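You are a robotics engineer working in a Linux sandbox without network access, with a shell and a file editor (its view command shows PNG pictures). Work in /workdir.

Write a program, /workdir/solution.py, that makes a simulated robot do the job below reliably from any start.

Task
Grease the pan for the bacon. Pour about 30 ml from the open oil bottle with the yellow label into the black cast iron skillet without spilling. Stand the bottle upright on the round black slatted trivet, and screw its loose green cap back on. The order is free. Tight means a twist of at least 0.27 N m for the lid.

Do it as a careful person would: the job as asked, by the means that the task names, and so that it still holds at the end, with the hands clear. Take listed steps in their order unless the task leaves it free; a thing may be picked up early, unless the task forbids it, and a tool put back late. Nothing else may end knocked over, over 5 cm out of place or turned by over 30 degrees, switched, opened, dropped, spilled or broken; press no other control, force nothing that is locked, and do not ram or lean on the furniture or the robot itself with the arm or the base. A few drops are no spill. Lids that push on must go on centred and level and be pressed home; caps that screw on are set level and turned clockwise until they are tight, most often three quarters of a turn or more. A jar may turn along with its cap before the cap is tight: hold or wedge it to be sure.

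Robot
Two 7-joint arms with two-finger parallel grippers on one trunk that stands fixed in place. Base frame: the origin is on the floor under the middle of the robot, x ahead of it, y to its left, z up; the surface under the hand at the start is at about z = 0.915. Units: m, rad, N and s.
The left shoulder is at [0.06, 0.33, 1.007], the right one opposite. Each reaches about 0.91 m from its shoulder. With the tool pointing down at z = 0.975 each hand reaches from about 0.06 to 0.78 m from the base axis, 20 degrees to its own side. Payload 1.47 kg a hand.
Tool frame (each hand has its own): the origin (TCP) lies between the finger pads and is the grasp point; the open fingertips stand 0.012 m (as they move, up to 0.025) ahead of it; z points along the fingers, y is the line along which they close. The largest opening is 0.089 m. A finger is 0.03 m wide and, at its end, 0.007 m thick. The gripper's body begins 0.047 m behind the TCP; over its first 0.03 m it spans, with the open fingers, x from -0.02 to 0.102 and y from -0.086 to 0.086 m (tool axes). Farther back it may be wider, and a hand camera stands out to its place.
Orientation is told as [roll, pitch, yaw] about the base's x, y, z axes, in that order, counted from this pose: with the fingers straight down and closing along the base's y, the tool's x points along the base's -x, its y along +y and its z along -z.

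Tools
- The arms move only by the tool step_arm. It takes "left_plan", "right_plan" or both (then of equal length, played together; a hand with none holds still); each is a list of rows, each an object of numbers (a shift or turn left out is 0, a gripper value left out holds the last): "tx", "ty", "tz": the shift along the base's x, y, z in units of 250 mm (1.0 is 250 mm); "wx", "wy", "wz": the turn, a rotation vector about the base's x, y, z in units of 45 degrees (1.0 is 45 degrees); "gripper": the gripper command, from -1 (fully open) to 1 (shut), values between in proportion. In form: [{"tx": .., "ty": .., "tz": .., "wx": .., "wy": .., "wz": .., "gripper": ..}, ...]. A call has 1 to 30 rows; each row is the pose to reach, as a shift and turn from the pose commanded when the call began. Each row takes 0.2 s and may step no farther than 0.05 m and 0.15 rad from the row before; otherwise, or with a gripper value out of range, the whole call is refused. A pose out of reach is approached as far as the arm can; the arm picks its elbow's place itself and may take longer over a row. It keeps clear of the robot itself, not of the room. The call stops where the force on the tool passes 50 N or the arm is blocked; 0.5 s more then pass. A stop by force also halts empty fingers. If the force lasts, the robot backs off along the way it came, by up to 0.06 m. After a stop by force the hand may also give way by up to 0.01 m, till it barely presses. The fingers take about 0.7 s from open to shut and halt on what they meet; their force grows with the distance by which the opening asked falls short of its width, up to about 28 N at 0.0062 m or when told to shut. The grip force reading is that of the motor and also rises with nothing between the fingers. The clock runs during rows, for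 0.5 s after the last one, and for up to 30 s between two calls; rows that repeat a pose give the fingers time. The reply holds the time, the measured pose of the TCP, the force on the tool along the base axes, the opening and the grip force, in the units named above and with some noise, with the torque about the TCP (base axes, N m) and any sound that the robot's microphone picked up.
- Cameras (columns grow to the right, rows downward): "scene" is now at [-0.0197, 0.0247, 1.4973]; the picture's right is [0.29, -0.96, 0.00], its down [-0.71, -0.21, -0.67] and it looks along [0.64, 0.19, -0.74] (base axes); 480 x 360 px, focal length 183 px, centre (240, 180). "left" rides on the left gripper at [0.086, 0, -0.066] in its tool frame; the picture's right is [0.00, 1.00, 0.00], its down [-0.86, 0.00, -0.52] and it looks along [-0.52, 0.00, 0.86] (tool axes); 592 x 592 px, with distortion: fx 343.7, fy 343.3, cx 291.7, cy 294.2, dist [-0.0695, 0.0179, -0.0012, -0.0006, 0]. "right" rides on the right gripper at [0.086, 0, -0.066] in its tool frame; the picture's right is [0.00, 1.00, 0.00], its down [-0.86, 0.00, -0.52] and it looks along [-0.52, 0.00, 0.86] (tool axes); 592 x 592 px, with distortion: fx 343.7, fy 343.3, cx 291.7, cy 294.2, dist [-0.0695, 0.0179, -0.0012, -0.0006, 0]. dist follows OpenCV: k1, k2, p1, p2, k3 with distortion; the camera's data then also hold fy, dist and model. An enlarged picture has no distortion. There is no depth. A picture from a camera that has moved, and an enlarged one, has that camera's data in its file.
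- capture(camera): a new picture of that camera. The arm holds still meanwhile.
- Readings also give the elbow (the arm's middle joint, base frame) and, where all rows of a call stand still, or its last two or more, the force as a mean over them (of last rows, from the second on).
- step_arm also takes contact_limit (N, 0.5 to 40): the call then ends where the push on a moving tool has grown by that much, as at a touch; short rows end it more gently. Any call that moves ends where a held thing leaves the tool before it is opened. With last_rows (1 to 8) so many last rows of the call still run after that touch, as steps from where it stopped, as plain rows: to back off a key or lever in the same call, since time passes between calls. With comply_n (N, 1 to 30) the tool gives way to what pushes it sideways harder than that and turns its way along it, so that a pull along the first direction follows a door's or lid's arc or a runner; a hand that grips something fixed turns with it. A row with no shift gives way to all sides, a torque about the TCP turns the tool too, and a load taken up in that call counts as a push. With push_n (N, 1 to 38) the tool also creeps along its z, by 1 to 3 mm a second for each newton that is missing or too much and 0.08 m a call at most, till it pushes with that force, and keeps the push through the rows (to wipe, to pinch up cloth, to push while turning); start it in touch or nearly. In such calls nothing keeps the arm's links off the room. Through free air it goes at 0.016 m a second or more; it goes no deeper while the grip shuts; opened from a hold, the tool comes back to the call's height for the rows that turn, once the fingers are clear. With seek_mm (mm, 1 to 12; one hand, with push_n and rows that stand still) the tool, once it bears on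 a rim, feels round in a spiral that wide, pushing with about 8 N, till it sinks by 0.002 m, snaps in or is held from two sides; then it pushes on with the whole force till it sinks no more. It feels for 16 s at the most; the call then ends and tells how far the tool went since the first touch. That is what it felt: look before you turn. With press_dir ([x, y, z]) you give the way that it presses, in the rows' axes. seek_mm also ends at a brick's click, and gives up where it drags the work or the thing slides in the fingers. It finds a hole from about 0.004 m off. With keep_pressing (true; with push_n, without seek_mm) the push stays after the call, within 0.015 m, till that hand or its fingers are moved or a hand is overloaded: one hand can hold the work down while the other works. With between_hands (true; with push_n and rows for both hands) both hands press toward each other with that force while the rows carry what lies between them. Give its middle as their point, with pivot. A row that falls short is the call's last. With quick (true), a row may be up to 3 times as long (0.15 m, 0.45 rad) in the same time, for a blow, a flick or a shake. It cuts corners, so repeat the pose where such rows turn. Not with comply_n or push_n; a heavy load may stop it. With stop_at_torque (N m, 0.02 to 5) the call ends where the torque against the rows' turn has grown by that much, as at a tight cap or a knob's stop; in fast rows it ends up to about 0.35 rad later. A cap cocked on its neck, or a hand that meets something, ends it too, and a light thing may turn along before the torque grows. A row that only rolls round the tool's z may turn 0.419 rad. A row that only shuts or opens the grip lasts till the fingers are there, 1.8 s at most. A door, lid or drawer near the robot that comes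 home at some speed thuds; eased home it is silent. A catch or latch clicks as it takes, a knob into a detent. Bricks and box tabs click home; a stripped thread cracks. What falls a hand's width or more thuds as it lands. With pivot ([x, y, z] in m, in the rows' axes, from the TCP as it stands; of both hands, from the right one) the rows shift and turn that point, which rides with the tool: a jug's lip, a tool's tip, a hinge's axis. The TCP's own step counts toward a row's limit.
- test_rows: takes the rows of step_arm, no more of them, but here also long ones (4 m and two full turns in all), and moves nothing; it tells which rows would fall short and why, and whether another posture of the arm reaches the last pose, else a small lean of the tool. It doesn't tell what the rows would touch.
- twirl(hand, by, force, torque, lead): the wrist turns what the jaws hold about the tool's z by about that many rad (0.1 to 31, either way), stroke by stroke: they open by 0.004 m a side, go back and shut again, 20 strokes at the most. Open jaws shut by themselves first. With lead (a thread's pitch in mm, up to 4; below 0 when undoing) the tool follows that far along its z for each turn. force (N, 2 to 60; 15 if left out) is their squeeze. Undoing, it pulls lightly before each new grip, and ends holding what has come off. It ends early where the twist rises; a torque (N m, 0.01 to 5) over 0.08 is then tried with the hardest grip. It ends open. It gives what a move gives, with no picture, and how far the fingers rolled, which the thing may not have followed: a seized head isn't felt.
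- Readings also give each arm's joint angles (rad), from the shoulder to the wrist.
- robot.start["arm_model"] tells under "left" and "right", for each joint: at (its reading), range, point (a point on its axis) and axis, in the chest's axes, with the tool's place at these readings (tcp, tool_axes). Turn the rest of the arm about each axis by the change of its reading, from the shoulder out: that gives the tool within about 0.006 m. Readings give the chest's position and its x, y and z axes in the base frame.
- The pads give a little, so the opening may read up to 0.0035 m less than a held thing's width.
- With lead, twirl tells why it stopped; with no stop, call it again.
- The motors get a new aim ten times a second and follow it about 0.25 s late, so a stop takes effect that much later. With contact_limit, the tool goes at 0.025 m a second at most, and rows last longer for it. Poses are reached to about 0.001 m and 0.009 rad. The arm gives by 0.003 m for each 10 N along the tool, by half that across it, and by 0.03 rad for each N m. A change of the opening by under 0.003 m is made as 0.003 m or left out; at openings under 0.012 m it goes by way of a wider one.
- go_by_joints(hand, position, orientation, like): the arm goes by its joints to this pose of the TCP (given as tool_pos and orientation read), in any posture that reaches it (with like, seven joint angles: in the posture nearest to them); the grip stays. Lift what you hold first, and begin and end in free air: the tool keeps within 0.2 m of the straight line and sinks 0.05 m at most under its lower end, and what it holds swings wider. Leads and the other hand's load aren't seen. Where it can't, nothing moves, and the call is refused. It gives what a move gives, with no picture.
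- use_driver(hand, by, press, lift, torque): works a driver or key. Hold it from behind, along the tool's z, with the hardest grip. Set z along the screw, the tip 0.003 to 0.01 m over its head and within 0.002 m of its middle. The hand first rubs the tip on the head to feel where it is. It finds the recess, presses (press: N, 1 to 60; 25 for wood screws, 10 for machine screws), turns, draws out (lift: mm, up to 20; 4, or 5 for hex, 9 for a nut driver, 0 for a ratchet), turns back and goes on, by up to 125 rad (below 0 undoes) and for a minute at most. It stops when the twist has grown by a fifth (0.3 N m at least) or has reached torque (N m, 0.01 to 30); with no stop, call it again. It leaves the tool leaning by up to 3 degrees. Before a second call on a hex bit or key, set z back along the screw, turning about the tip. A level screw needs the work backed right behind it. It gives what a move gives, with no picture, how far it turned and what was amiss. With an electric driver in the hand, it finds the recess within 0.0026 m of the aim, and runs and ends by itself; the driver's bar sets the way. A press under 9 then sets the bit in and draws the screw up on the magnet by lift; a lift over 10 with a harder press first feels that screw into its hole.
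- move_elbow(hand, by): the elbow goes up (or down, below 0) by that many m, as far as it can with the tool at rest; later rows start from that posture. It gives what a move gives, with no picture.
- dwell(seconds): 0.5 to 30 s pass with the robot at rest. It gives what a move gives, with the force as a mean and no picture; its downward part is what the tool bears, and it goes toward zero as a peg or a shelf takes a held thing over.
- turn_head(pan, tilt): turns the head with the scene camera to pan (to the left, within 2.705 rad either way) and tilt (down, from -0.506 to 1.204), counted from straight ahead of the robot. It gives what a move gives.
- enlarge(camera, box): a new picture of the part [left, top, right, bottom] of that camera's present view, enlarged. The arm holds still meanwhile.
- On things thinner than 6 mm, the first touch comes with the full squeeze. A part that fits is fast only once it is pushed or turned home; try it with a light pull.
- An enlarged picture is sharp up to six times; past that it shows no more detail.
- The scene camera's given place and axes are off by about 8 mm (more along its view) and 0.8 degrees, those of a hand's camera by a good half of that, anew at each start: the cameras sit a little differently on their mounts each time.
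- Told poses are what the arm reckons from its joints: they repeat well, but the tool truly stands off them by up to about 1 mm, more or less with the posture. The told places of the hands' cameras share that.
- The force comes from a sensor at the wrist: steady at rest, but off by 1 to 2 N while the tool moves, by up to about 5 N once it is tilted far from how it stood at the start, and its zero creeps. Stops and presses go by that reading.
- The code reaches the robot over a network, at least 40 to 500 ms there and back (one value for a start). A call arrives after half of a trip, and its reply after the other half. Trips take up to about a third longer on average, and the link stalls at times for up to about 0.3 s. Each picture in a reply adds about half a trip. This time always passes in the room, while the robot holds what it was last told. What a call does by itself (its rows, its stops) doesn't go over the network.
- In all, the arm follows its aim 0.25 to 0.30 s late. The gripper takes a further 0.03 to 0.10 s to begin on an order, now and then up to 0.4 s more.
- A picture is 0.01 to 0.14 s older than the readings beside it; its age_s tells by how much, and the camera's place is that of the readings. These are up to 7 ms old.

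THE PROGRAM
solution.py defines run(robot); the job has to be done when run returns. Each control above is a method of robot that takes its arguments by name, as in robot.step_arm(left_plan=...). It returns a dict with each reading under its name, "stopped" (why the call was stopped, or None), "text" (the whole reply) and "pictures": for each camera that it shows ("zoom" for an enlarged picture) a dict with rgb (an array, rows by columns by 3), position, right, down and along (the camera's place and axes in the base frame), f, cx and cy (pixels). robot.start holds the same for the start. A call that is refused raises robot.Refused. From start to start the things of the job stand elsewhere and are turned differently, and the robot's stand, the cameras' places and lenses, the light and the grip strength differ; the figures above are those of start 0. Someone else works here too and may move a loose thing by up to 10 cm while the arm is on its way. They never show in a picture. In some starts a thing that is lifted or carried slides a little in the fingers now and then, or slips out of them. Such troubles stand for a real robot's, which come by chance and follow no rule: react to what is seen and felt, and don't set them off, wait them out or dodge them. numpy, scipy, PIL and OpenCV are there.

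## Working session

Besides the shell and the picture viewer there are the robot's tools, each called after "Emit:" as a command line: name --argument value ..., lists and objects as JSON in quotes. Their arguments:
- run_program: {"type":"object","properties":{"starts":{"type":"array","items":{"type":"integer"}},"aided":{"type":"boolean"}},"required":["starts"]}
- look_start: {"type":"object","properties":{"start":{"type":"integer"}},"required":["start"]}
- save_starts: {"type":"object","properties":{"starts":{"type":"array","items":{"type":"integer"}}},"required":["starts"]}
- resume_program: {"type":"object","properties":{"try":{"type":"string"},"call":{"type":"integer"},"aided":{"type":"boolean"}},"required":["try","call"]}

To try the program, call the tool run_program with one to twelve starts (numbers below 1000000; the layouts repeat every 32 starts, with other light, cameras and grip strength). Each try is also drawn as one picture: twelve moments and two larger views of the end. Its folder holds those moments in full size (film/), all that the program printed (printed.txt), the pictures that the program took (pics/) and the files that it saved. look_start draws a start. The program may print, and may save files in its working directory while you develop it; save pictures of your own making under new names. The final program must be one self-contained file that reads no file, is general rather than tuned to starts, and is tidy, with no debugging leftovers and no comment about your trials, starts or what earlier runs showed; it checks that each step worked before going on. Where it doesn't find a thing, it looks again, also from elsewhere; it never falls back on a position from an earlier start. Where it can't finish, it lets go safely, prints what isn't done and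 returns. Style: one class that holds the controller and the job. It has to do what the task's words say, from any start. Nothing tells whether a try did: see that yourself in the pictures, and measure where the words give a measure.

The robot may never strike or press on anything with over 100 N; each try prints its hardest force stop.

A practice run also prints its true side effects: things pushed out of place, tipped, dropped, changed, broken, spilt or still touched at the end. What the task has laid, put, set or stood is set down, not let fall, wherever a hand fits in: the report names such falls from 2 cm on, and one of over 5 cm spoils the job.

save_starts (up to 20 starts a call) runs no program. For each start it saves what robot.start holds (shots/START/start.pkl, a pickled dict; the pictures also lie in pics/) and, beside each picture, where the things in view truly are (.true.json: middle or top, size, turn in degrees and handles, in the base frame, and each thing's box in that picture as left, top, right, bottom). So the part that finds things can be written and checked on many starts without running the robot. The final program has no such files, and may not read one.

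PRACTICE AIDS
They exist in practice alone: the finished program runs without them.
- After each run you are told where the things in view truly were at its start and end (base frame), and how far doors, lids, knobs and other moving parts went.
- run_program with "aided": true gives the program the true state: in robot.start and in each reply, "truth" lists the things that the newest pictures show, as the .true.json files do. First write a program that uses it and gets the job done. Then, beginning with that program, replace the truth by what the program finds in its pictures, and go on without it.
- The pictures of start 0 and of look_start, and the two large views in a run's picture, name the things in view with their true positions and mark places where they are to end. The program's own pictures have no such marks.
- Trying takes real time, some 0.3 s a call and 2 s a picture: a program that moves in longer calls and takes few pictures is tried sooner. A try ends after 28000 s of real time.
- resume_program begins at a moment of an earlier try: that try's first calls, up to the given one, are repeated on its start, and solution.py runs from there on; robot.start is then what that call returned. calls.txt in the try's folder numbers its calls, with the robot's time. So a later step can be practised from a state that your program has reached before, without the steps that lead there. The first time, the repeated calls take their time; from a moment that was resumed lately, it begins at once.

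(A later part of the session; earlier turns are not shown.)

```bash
            if not (self.grip_anew(TRIVET_TOP) and self.lift_bottle(TRIVET_TOP)):
                raise RuntimeError("the bottle keeps slipping out of the hand")
            self.carry(self.pouring_place(pan, yaw), yaw)
        pan = self.watch_pan(pan)
        # The fuller the bottle, the sooner the oil reaches its mouth.
        onset = np.radians(np.clip(84.3 - 2.8 * (self.bottle_weight - 6.44), 70, 88))
        place = self.pouring_place(pan, yaw)
        self.move("right", self.at(place, self.pose("right")[0][2]), self.sideways(yaw, 0.5), spin=0.3)
        self.move("right", place, self.sideways(yaw, onset - np.radians(7)), spin=0.25)
        self.meter_oil(self.aim(pan, yaw), onset + np.radians(10))
        self.left_to_do.remove("pour the oil")
        self.stand_upright()
        self.leave_pan()

    # ---------------------------------------------------------------- the cap

    def see_cap_in_hand(self, view):
        """The held cap's middle in the tool frame, or None."""
        position, axes = self.pose("left")
        if not 0.03 < self.state["left_width"] < 0.042:
            return None
        middle = position + (CAP_GRIP_Z - COUNTER - CAP_HEIGHT / 2) * axes[:, 2]
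        cap = self.fit_green(view, CAP, middle, [0.016, 0.004, 0], axes @ TOOL_DOWN)
        return None if cap is None else (cap - position) @ axes

    def reach_cap(self, axes):
        """Bring the left hand just over the cap; returns where the cap is, or None if it is not there."""
        self.grip("left", FULL_OPENING)
        cap = self.find_cap()
        for z in (1.1, 0.985, 0.985):
            self.move("left", self.at(cap, z), axes, within=0.03)
            before, cap = cap, self.fit_green(self.view("left"), CAP, cap, [0.12, 0.12, 0], step=0.003)
            if cap is None or (z < 1 and self.apart(cap, before) < 0.006):
                return cap
        return None

    def take_cap(self):
        """Pick the cap up; two grips at right angles centre it in the hand."""
        first, second = self.downward(0.1), self.downward(0.1 + np.pi / 2)
        for _ in range(6):
            cap = self.reach_cap(first)
            if cap is not None:
                self.cap_home = self.at(cap, CAP_GRIP_Z)
                self.grip("left", 0.062)
                if not self.glide("left", self.cap_home, first, speed=0.03, contact_limit=6) and self.grip("left", 0.0) > 0.03:
                    self.cap_home = self.at(self.pose("left")[0], CAP_GRIP_Z)
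                    self.grip("left", 0.056)
                    self.settle("left", self.cap_home, second)
                    self.grip("left", 0.0)
                    self.cap_in_hand = self.see_cap_in_hand(self.view("left"))
                    self.glide("left", self.at(cap, 1.0), speed=0.05)
                    if self.cap_sits_well(self.view("left")):
                        return
                    self.put_cap_back()
            self.withdraw_left()
        raise RuntimeError("the cap could not be picked up")

    def cap_sits_well(self, view):
        now = self.see_cap_in_hand(view)
        return now is not None and self.cap_in_hand is not None and np.linalg.norm(now - self.cap_in_hand) < 0.002

    def put_cap_back(self):
        """Set the cap, if the hand still holds it, down where it lay."""
        if self.state["left_width"] > 0.03:
            position = self.pose("left")[0]
            self.move("left", self.at(self.cap_home, min(position[2], 1.1)), within=0.03)
            self.move("left", self.at(self.cap_home, 0.98))
            self.glide("left", self.cap_home, speed=0.02, contact_limit=4)
        self.grip("left", 0.062)
        self.cap_in_hand = None

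    def withdraw_left(self):
        self.rise("left", 1.1)
        self.move("left", np.array([0.3, 0.22, 1.26]), within=0.03)
        self.move("left", np.array([0.28, 0.42, 1.3]), within=0.03)

    def locate_neck(self, near):
        """The neck's place under the left hand. Two looks at right angles cancel the camera's error."""
        seen, turns = [], []
        for yaw in (0.1 + np.pi / 2, 0.1):
            axes = self.downward(yaw)
            self.move("left", self.at(near, 1.245), axes)
            view = self.view("left")
            near = self.fit_neck(view, near, 0.025)
            if near is None or not self.cap_sits_well(view):
                return None
            seen.append(near[:2])
            turns.append(axes[:2, :2])
        error = np.linalg.solve(turns[0] - turns[1], seen[0] - seen[1])
        return self.at(seen[1] - turns[1] @ error, 0.0)

    def seat_cap(self, neck):
        """Lower the cap over the neck; where it lands on the rim, try a hair to each side."""
        axes = self.downward(0.1)
        on_rim = CAP_GRIP_Z + BOTTLE_HEIGHT
        for shift in np.r_[np.zeros((1, 3)), self.arc(0.0012, 0.0, CIRCLE[::10]), self.arc(0.0024, 0.0, CIRCLE[::6])]:
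            self.settle("left", self.at(neck + shift, on_rim + 0.005), axes)
            self.glide("left", self.at(self.pose("left")[0], on_rim - 0.016), speed=0.01, contact_limit=4)
            if self.pose("left")[0][2] < on_rim - 0.006:
                return True
            self.move("left", self.at(self.pose("left")[0], on_rim + 0.005), speed=0.03)
        return False

    def tighten_cap(self):
        """Turn the seated cap clockwise until the twist rises; True if it did."""
        for _ in range(3):
            reply = self.call("twirl", hand="left", by=12.0, force=20, torque=TIGHT_TWIST, lead=3)
            if "torque asked" in (reply["stopped"] or ""):
                return True
        return False

    def cap_bottle(self):
        self.carry(np.array([0.42, -0.36, 0.0]))
        self.take_cap()
        self.withdraw_left()
        self.carry(self.find_free_spot())
        self.set_down(COUNTER)
        if not self.grip_anew(COUNTER):
            raise RuntimeError("the bottle could not be held for capping")
        self.move("left", self.at(self.pose("right")[0], 1.255), self.downward(0.1 + np.pi / 2))
        neck = self.locate_neck(self.pose("right")[0])
        if neck is None or not self.seat_cap(neck):
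            raise RuntimeError("the cap did not go over the neck")
        self.cap_in_hand = None
        self.capped = True
        if not self.tighten_cap():
            raise RuntimeError("the cap did not get tight")
        self.left_to_do.remove("screw the cap on")
        self.grip("left", FULL_OPENING)
        self.rise("left", 1.26)
        self.move("left", np.array([0.28, 0.42, 1.3]), within=0.03)

    # ---------------------------------------------------------------- the whole job

    def put_bottle_away(self):
        self.neck_in_hand = np.array([self.neck_model()[1] - GRIP_HEIGHT, 0.0, 0.002])
        if not self.lift_bottle(COUNTER):
            self.take_bottle()
        self.put_on_trivet()
        self.release_bottle()
        self.rise("right", 1.3)
        neck, _ = self.see_neck(self.trivet, TRIVET_TOP)
        if neck is None or self.apart(neck, self.trivet) > 0.035:
            raise RuntimeError("the bottle is not seen standing on the trivet")
        self.left_to_do.remove("stand the bottle on the trivet")

    def run(self):
        try:
            self.get_ready()
            self.pour()
            self.cap_bottle()
            self.put_bottle_away()
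        except (RuntimeError, self.robot.Refused) as trouble:
            print("Stopped:", trouble)
        print(f"Poured about {self.poured_ml:.0f} ml.", "Not done: " + ", ".join(self.left_to_do) if self.left_to_do else "All done.")


def run(robot):
    with warnings.catch_warnings():
        warnings.filterwarnings("ignore", message="Gimbal lock")
        Job(robot).run()
E
cat > dev/harness.py <<'E'


# ---- development harness
import pickle as _pk, traceback as _tb
np.set_printoptions(precision=4, suppress=True, linewidth=200)
_LOG = open('trace.txt', 'w')
def _fmt(x):
    if isinstance(x, dict): return '<view %s>' % x.get('n')
    if isinstance(x, np.ndarray): return str(np.round(x, 4).tolist()) if x.size <= 3 else '<arr>'
    if isinstance(x, (tuple, list)): return '(' + ','.join(_fmt(i) for i in x) + ')'
    if callable(x): return x.__qualname__.split('.')[1]
    if isinstance(x, (float, np.floating)): return '%.4g' % x
    return str(x)[:70]
_D = [0]
def _log(s, *a): _LOG.write('%6.1f %s%s\n' % (s.state['time_s'], ' ' * _D[0], ' '.join(map(str, a)))); _LOG.flush()
def _trace(name, static=False):
    f = getattr(Job, name)
    def g(s, *a, **k):
        _D[0] += 1
        try: r = f(*a, **k) if static else f(s, *a, **k)
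        finally: _D[0] -= 1
        _log(s, name, _fmt(a[:1] if name == 'search' else a), '->', _fmt(r)); return r
    setattr(Job, name, g)
for _n in [n for n, f in vars(Job).items() if callable(f) and not isinstance(f, staticmethod) and n not in ('__init__', 'run', 'call', 'pose', 'rows', 'move', 'view', 'sample', 'balanced', 'neck_model', 'foot_under_hand', 'tilt', 'views', 'close_up', 'floor_tint', 'fit_neck', 'glide', 'turn_head', 'calibrate_hand_camera', 'pouring_place', 'rise', 'see_neck', 'settle')]: _trace(_n)
_trace('puddle_ml', True)
_view, _call = Job.view, Job.call
_N = [0]; _MEM = {}; _C = [0]
def _truth(s, T):
    for t in T or []:
        n = t['name'].split()[-1]
        if n in ('bottle', 'lid', 'trivet', 'skillet', 'mill') and 'centre' in t:
            key = (t['centre'], t.get('yaw'), t.get('tilt')); old = _MEM.get(n)
            if old is None or np.abs(np.subtract(old[0], key[0])).max() > 0.0015 or old[2] != key[2]:
                _MEM[n] = key; h = 'left' if n == 'lid' else 'right'; p, R = s.pose(h); rel = (np.array(t['centre']) - p) @ R
                _log(s, 'TRUE', n, *key, ('in hand %s' % _fmt(rel)) if np.linalg.norm(rel) < 0.1 else '')
def _v(s, camera, box=None):
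    v = _view(s, camera, box); _N[0] += 1; v['n'] = _N[0]
    _pk.dump(dict(pic={k: x for k, x in v.items() if k != 'rgb'}, png=cv2.imencode('.png', v['rgb'])[1], truth=s.robot.truth, camera=camera, st={k: x for k, x in s.state.items() if k not in ('pictures', 'truth', 'text', 'arm_model')}), open('v%03d.pkl' % _N[0], 'wb'))
    _truth(s, s.robot.truth); return v
def _c(s, control, **k):
    o = _call(s, control, **k)
    extra = [l for l in o['text'].split('\n') if not l.startswith(('right_', 'left_', 'chest', 'head', 'time', 'left joints', 'right joints'))]
    if o['stopped'] or extra: _log(s, 'CALL', s.robot.n, control, _fmt(s.pose('right')[0]), _fmt(s.pose('left')[0]), str(extra or o['stopped'])[:330])
    return o
Job.view, Job.call = _v, _c
class _Proxy:
    def __init__(s, r): s.r = r; s.start = r.start; s.Refused = r.Refused; s.truth = None; s.n = 0
    def __getattr__(s, name):
        def f(**k):
            s.n += 1; o = getattr(s.r, name)(**k)
            if name in ('capture', 'enlarge'): s.truth = o.get('truth')
            return o
        return f
_run = run
def run(robot):
    try: _run(_Proxy(robot))
    except Exception: _tb.print_exc()
E
cat dev/job.py dev/harness.py > solution.py; python3 -c "
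import sys; sys.path.insert(0,'dev')
import job, kin, numpy as np
print(np.abs(job.Job.sideways(1,0.3,0.2)-kin.side(1,0.3,0.2)).max())"; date
```

```text
1.1102230246251565e-16
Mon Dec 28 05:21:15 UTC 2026
```

Emit:
run_program --starts '[1]' --aided true

```text
start 1: the program ran to its end; ended at 312 s after 163 calls; force stops 0; side effects: oil is still touched; picture: runs/019_start1/film.png
truly, at the start (base frame, m): sunflower oil bottle middle [0.449, 0.186, 1.051], turned 30.0 degrees; cast iron skillet middle [0.796, -0.078, 0.954], turned -179.0 degrees; trivet top [0.439, -0.178, 0.933], turned 178.0 degrees; trivet middle [0.439, -0.178, 0.924], turned 178.0 degrees; lid middle [0.41, 0.02, 0.924], turned -90.0 degrees
truly, at the end (base frame, m): sunflower oil bottle middle [0.411, 0.102, 1.181], turned 33.0 degrees; cast iron skillet middle [0.796, -0.078, 0.954], turned -179.0 degrees; lid middle [0.411, 0.102, 1.312], turned -84.0 degrees; pepper mill middle [0.45, 0.45, 1.005], turned -90.0 degrees; trivet middle [0.439, -0.178, 0.924], turned 178.0 degrees
truly, parts that move: soap pump slides from 0 (shut) to 14 (open) mm: -0 at the start, -0 to -0 on the way, -0 at the end; soap spout collar turns from 0 (shut) to 60 (open) degrees: 0 at the start, 0 to 0 on the way, 0 at the end; disposer button slides from 0 (shut) to 6 (open) mm: -0 at the start, -0 to -0 on the way, -0 at the end
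Stopped: the trivet was not found
Poured about 31 ml. Not done: stand the bottle on the trivet
```

```bash
cd /workdir/runs; cat $(ls -d 0* | tail -1)/trace.txt | cut -c1-200 | grep -v "load\|grip (" | head -150
```

```text
   1.5   change_posture (left,(0.28,0.42,1.34),<arr>,(0,-0.4,0,1.4,0,2,-2)) -> None
   1.5  park_left () -> None
   6.8  change_posture (right,(0.44,-0.26,1.32),<arr>,(-0.5,-0.4,0,2.1,1.4,1.6,-1.9)) -> None
   6.8 get_ready () -> None
   8.2  TRUE bottle [0.449, 0.186, 1.051] 30.0 0 
   8.2  TRUE skillet [0.796, -0.078, 0.954] -179.0 0 
   8.2  TRUE mill [0.45, 0.45, 1.005] -90.0 0 
   8.2  TRUE trivet [0.439, -0.178, 0.924] 178.0 0 
   8.2    search (fit_pan) -> ([0.8469, -0.0804, 0.0],0.4327)
   8.2   fit_pan (<view 2>,(0.8,-0.08),0.24,0.22) -> [0.8469, -0.0804, 0.928]
   8.2  find_pan () -> [0.8469, -0.0804, 0.928]
   8.2     bottle_candidates (<view 3>) -> ([0.455, 0.185, 0.915],[0.16, 0.475, 0.915],[0.585, 0.2, 0.915])
   8.2      search (fit_green) -> ([0.4522, 0.1816, 1.1695],0.3512)
   8.2     fit_green (<view 4>,(0.0177,0.001,False),[0.455, 0.185, 1.1695],(0.04,0.04,0)) -> [0.4522, 0.1816, 1.1695]
   8.2    find_bottle () -> [0.4522, 0.1816, 1.1695]
  16.6    search (calibrate_hand_camera) -> ([0.0058, -0.0041, 0.0047],69.12)
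  16.6    TRUE lid [0.41, 0.02, 0.924] -90.0 0 
  16.6     search (fit_green) -> ([0.4484, 0.1879, 1.1695],0.205)
  16.6    fit_green (<view 5>,(0.0177,0.001,False),[0.4522, 0.1816, 1.1695],(0.05,0.05,0)) -> [0.4484, 0.1879, 1.1695]
  26.0    search (calibrate_hand_camera) -> ([0.0064, -0.0039, 0.0046],98.7)
  26.0     search (fit_green) -> ([0.4486, 0.1886, 1.1695],0.2081)
  26.0    fit_green (<view 5>,(0.0177,0.001,False),[0.4484, 0.1879, 1.1695],(0.015,0.015,0)) -> [0.4486, 0.1886, 1.1695]
  28.0     search (fit_green) -> ([0.4525, 0.1817, 1.1695],0.3551)
  28.0    fit_green (<view 7>,(0.0177,0.001,False),[0.4522, 0.1816, 1.1695],(0.04,0.04,0)) -> [0.4525, 0.1817, 1.1695]
  28.0    calibrate_head (<view 7>,[0.4525, 0.1817, 1.1695],[0.4486, 0.1886, 1.1695]) -> None
  32.3     search (fit_green) -> ([0.4485, 0.1886, 1.1695],0.3473)
  32.3    fit_green (<view 8>,(0.0177,0.001,False),[0.4486, 0.1886, 1.1695],(0.04,0.04,0)) -> [0.4485, 0.1886, 1.1695]
  32.3   reach_bottle () -> True
  36.0   shut_on_bottle () -> True
  40.3     TRUE bottle [0.449, 0.188, 1.18] 31.0 0 in hand [0.0308, 0.0003, 0.0012]
  40.3      search (fit_green) -> ([0.4492, 0.1904, 1.2977],0.3339)
  40.3     fit_green (<view 9>,(0.0177,0.001,False),[0.4489, 0.1886, 1.2837],(0,0.04,0.04),<arr>) -> [0.4492, 0.1904, 1.2977]
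  40.3    check_hold () -> True
  42.1   lift_bottle (0.915) -> True
  42.1  take_bottle () -> None
  47.1    TRUE bottle [0.692, -0.021, 1.181] 18.0 1 in hand [0.0307, -0.0005, 0.0009]
  47.1     search (fit_green) -> ([0.6946, -0.0154, 1.2953],0.3707)
  47.1    fit_green (<view 10>,(0.0177,0.001,False),[0.6935, -0.0181, 1.2838],(0,0.04,0.04),<arr>) -> [0.6946, -0.0154, 1.2953]
  47.1   check_hold () -> True
  47.1  carry ([0.692, -0.0223, 1.11],1.187) -> None
  50.4   change_posture (left,(0.52,0.42,1.33),<arr>,(0,-0.2,0,1.8,1.4,1.4,-1.7)) -> None
  53.8   search (calibrate_hand_camera) -> ([-0.0007, 0.0021, 0.003],122.8)
  53.8    search (fit_pan) -> ([0.8454, -0.0749, 0.0],0.7646)
  53.8   fit_pan (<view 12>,[0.8469, -0.0804, 0.928],0.08,0.38) -> [0.8454, -0.0749, 0.928]
  53.8  watch_pan ([0.8469, -0.0804, 0.928]) -> [0.8454, -0.0749, 0.928]
  63.6    search (calibrate_hand_camera) -> ([-0.0007, 0.002, 0.003],122.2)
  63.6    TRUE bottle [0.721, -0.032, 1.117] 54.0 78 in hand [0.031, 0.0, 0.001]
  63.6     search (fit_green) -> ([0.8252, -0.0715, 1.1413],0.3119)
  63.6    fit_green (<view 14>,(0.0177,0.001,False),[0.8128, -0.063, 1.1381],(0,0.04,0.04),<arr>) -> [0.8252, -0.0715, 1.1413]
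  63.6   check_hold (left) -> True
  63.6   search (calibrate_hand_camera) -> ([-0.0007, 0.0021, 0.003],123.9)
  63.6    search (fit_pan) -> ([0.8448, -0.0734, 0.0],0.7279)
  63.6   fit_pan (<view 16>,[0.8454, -0.0749, 0.928],0.12,0.36) -> [0.8448, -0.0734, 0.928]
  63.6  aim ([0.8454, -0.0749, 0.928],1.187) -> [0.8448, -0.0734, 0.928]
  63.6   search (calibrate_hand_camera) -> ([-0.0007, 0.002, 0.003],123.9)
  72.0   dose (0,1) -> None
  73.8   search (calibrate_hand_camera) -> ([-0.0007, 0.0021, 0.0031],124.1)
  73.8   puddle_ml (<arr>,<arr>) -> 0
  77.7   dose (0.01745,1) -> None
  79.5   search (calibrate_hand_camera) -> ([-0.0007, 0.0021, 0.0031],124.1)
  79.5   TRUE bottle [0.721, -0.031, 1.116] 55.0 79 in hand [0.031, 0.0006, 0.0014]
  79.5   puddle_ml (<arr>,<arr>) -> 0
  83.3   dose (0.01745,1) -> None
  85.2   search (calibrate_hand_camera) -> ([-0.0007, 0.0022, 0.0031],125.9)
  85.2   puddle_ml (<arr>,<arr>) -> 0
  89.0   dose (0.01745,1) -> None
  90.8   search (calibrate_hand_camera) -> ([-0.0007, 0.0021, 0.0031],126)
  90.8   TRUE bottle [0.721, -0.032, 1.116] 57.0 81 in hand [0.0309, -0.0003, 0.0011]
  90.8   puddle_ml (<arr>,<arr>) -> 0
  94.7   dose (0.01745,1) -> None
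  96.5   search (calibrate_hand_camera) -> ([-0.0007, 0.0021, 0.0031],126)
  96.5   TRUE bottle [0.721, -0.031, 1.115] 58.0 82 in hand [0.0308, 0.0006, 0.0014]
  96.5   puddle_ml (<arr>,<arr>) -> 2.721
 101.3   dose (0.001105,2) -> None
 103.2   search (calibrate_hand_camera) -> ([-0.0007, 0.002, 0.003],125.9)
 103.2   TRUE bottle [0.721, -0.031, 1.115] 58.0 81 in hand [0.0308, 0.0003, 0.0017]
 103.2   puddle_ml (<arr>,<arr>) -> 7.66
 108.0   dose (0.002005,2) -> None
 109.8   search (calibrate_hand_camera) -> ([-0.0007, 0.0022, 0.0031],125.8)
 109.8   TRUE bottle [0.721, -0.032, 1.115] 59.0 82 in hand [0.0315, 0.0001, 0.0013]
 109.8   puddle_ml (<arr>,<arr>) -> 11.28
 114.7   dose (0.001469,2) -> None
 116.5   search (calibrate_hand_camera) -> ([-0.0006, 0.0021, 0.0031],126.3)
 116.5   puddle_ml (<arr>,<arr>) -> 15.03
 121.4   dose (0.001522,2) -> None
 123.2   search (calibrate_hand_camera) -> ([-0.0007, 0.0021, 0.0031],126.2)
 123.2   puddle_ml (<arr>,<arr>) -> 20.49
 128.3   dose (0.002215,2) -> None
 130.1   search (calibrate_hand_camera) -> ([-0.0007, 0.0022, 0.003],126.3)
 130.1   puddle_ml (<arr>,<arr>) -> 25.85
 134.4   dose (0.002178,1.331) -> None
 136.2   search (calibrate_hand_camera) -> ([-0.0007, 0.002, 0.003],126.2)
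 136.2   puddle_ml (<arr>,<arr>) -> 28.27
 139.9   dose (0.0009804,0.7888) -> None
 141.7   search (calibrate_hand_camera) -> ([-0.0006, 0.0021, 0.0031],126.3)
 141.7   puddle_ml (<arr>,<arr>) -> 31.24
 141.7  meter_oil ([0.8448, -0.0734, 0.928],1.653) -> None
 149.6  stand_upright () -> None
 155.8    change_posture (left,(0.28,0.42,1.34),<arr>,(0,-0.4,0,1.4,0,2,-2)) -> None
 155.8   park_left () -> None
 155.8  leave_pan () -> None
 155.8 pour () -> None
 161.8    TRUE bottle [0.42, -0.36, 1.185] 8.0 1 in hand [0.0304, -0.0002, 0.0012]
 161.8     search (fit_green) -> ([0.424, -0.3538, 1.2989],0.4022)
 161.8    fit_green (<view 43>,(0.0177,0.001,False),[0.4214, -0.3579, 1.2847],(0,0.04,0.04),<arr>) -> [0.424, -0.3538, 1.2989]
 161.8   check_hold () -> True
 161.8  carry ([0.42, -0.36, 0.0]) -> None
 163.9      search (fit_green) -> ([0.4147, 0.0297, 0.924],0.1433)
 163.9     fit_green (<view 44>,(0.0175,0.008,True),[0.44, 0.0, 0.924],(0.3,0.5,0)) -> [0.4147, 0.0297, 0.924]
 163.9    find_cap () -> [0.4147, 0.0297, 0.924]
 169.3    search (calibrate_hand_camera) -> ([-0.0001, 0.0016, 0.0037],141.3)
 169.3     search (fit_green) -> ([0.4138, 0.0214, 0.924],0.2111)
 169.3    fit_green (<view 45>,(0.0175,0.008,True),[0.4147, 0.0297, 0.924],(0.12,0.12,0)) -> [0.4138, 0.0214, 0.924]
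 171.9    search (calibrate_hand_camera) -> ([-0.0001, 0.0023, 0.0033],144.9)
 171.9     search (fit_green) -> ([0.4134, 0.0211, 0.924],0.2488)
 171.9    fit_green (<view 46>,(0.0175,0.008,True),[0.4138, 0.0214, 0.924],(0.12,0.12,0)) -> [0.4134, 0.0211, 0.924]
 171.9   reach_cap (<arr>) -> [0.4134, 0.0211, 0.924]
 189.3   TRUE lid [0.414, 0.021, 0.924] -89.0 0 in hand [0.0, -0.0003, 0.0189]
 189.3     search (fit_green) -> ([0.4103, 0.0217, 0.9249],0.1961)
 189.3    fit_green (<view 47>,(0.0175,0.008,True),[0.4137, 0.021, 0.9249],(0.016,0.004,0),<arr>) -> [0.4103, 0.0217, 0.9249]
 189.3   see_cap_in_hand (<view 47>) -> [-0.001, 0.0032, 0.018]
 191.9   TRUE lid [0.413, 0.021, 0.981] -89.0 0 in hand [0.0005, 0.0005, 0.0186]
 191.9      search (fit_green) -> ([0.4098, 0.0228, 0.9816],0.2018)
 191.9     fit_green (<view 48>,(0.0175,0.008,True),[0.4135, 0.0215, 0.9816],(0.016,0.004,0),<arr>) -> [0.4098, 0.0228, 0.9816]
 191.9    see_cap_in_hand (<view 48>) -> [-0.0016, 0.0035, 0.018]
 191.9   cap_sits_well (<view 48>) -> True
 191.9  take_cap () -> None
 199.4  withdraw_left () -> None
 199.4   TRUE lid [0.28, 0.42, 1.281] -89.0 0 in hand [-0.0003, -0.0003, 0.0187]
 199.4  find_free_spot () -> [0.41, 0.1, 0.915]
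 206.1    TRUE bottle [0.411, 0.101, 1.186] 30.0 0 in hand [0.031, 0.0007, 0.001]
 206.1     search (fit_green) -> ([0.4105, 0.1016, 1.3041],0.2732)
 206.1    fit_green (<view 50>,(0.0177,0.001,False),[0.4115, 0.1077, 1.2844],(0,0.04,0.04),<arr>) -> [0.4105, 0.1016, 1.3041]
 206.1   check_hold () -> True
 206.1  carry ([0.41, 0.1, 0.915]) -> None
 211.9   CALL 120 step_arm [0.41, 0.1004, 1.0209] [0.2796, 0.4202, 1.2997] ["stopped in row 12 (right hand): the force on the tool changed by as much as was asked; the commanded pose now lies on the r
 215.8   bears (<arr>) -> True
 215.8  set_down (0.915) -> None
 218.5   TRUE bottle [0.411, 0.101, 1.051] 31.0 0 in hand [0.0302, 0.0009, 0.0012]
 218.5    search (fit_green) -> ([0.4105, 0.103, 1.1695],0.3221)
 218.5   fit_green (<view 51>,(0.0177,0.001,False),[0.4099, 0.1, 1.1695],(0.04,0.04,0)) -> [0.4105, 0.103, 1.1695]
 223.4   shut_on_bottle () -> True
 223.4  grip_anew (0.915) -> True
 228.1   TRUE bottle [0.411, 0.103, 1.052] 31.0 0 in hand [0.0322, -0.0, 0.0028]
 228.1   TRUE lid [0.411, 0.1, 1.226] -89.0 0 in hand [-0.0001, -0.0003, 0.0185]
 228.1    search (fit_green) -> ([0.4087, 0.1043, 1.1695],0.1172)
 228.1   fit_green (<view 52>,(0.0177,0.001,False),[0.4105, 0.1002, 1.1695],(0.025,0.025,0)) -> [0.4087, 0.1043, 1.1695]
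 228.1      search (fit_green) -> ([0.4077, 0.1018, 1.2265],0.1958)
 228.1     fit_green (<view 52>,(0.0175,0.008,True),[0.4107, 0.0999, 1.2265],(0.016,0.004,0),<arr>) -> [0.4077, 0.1018, 1.2265]
 228.1    see_cap_in_hand (<view 52>) -> [-0.0023, 0.0027, 0.018]
```

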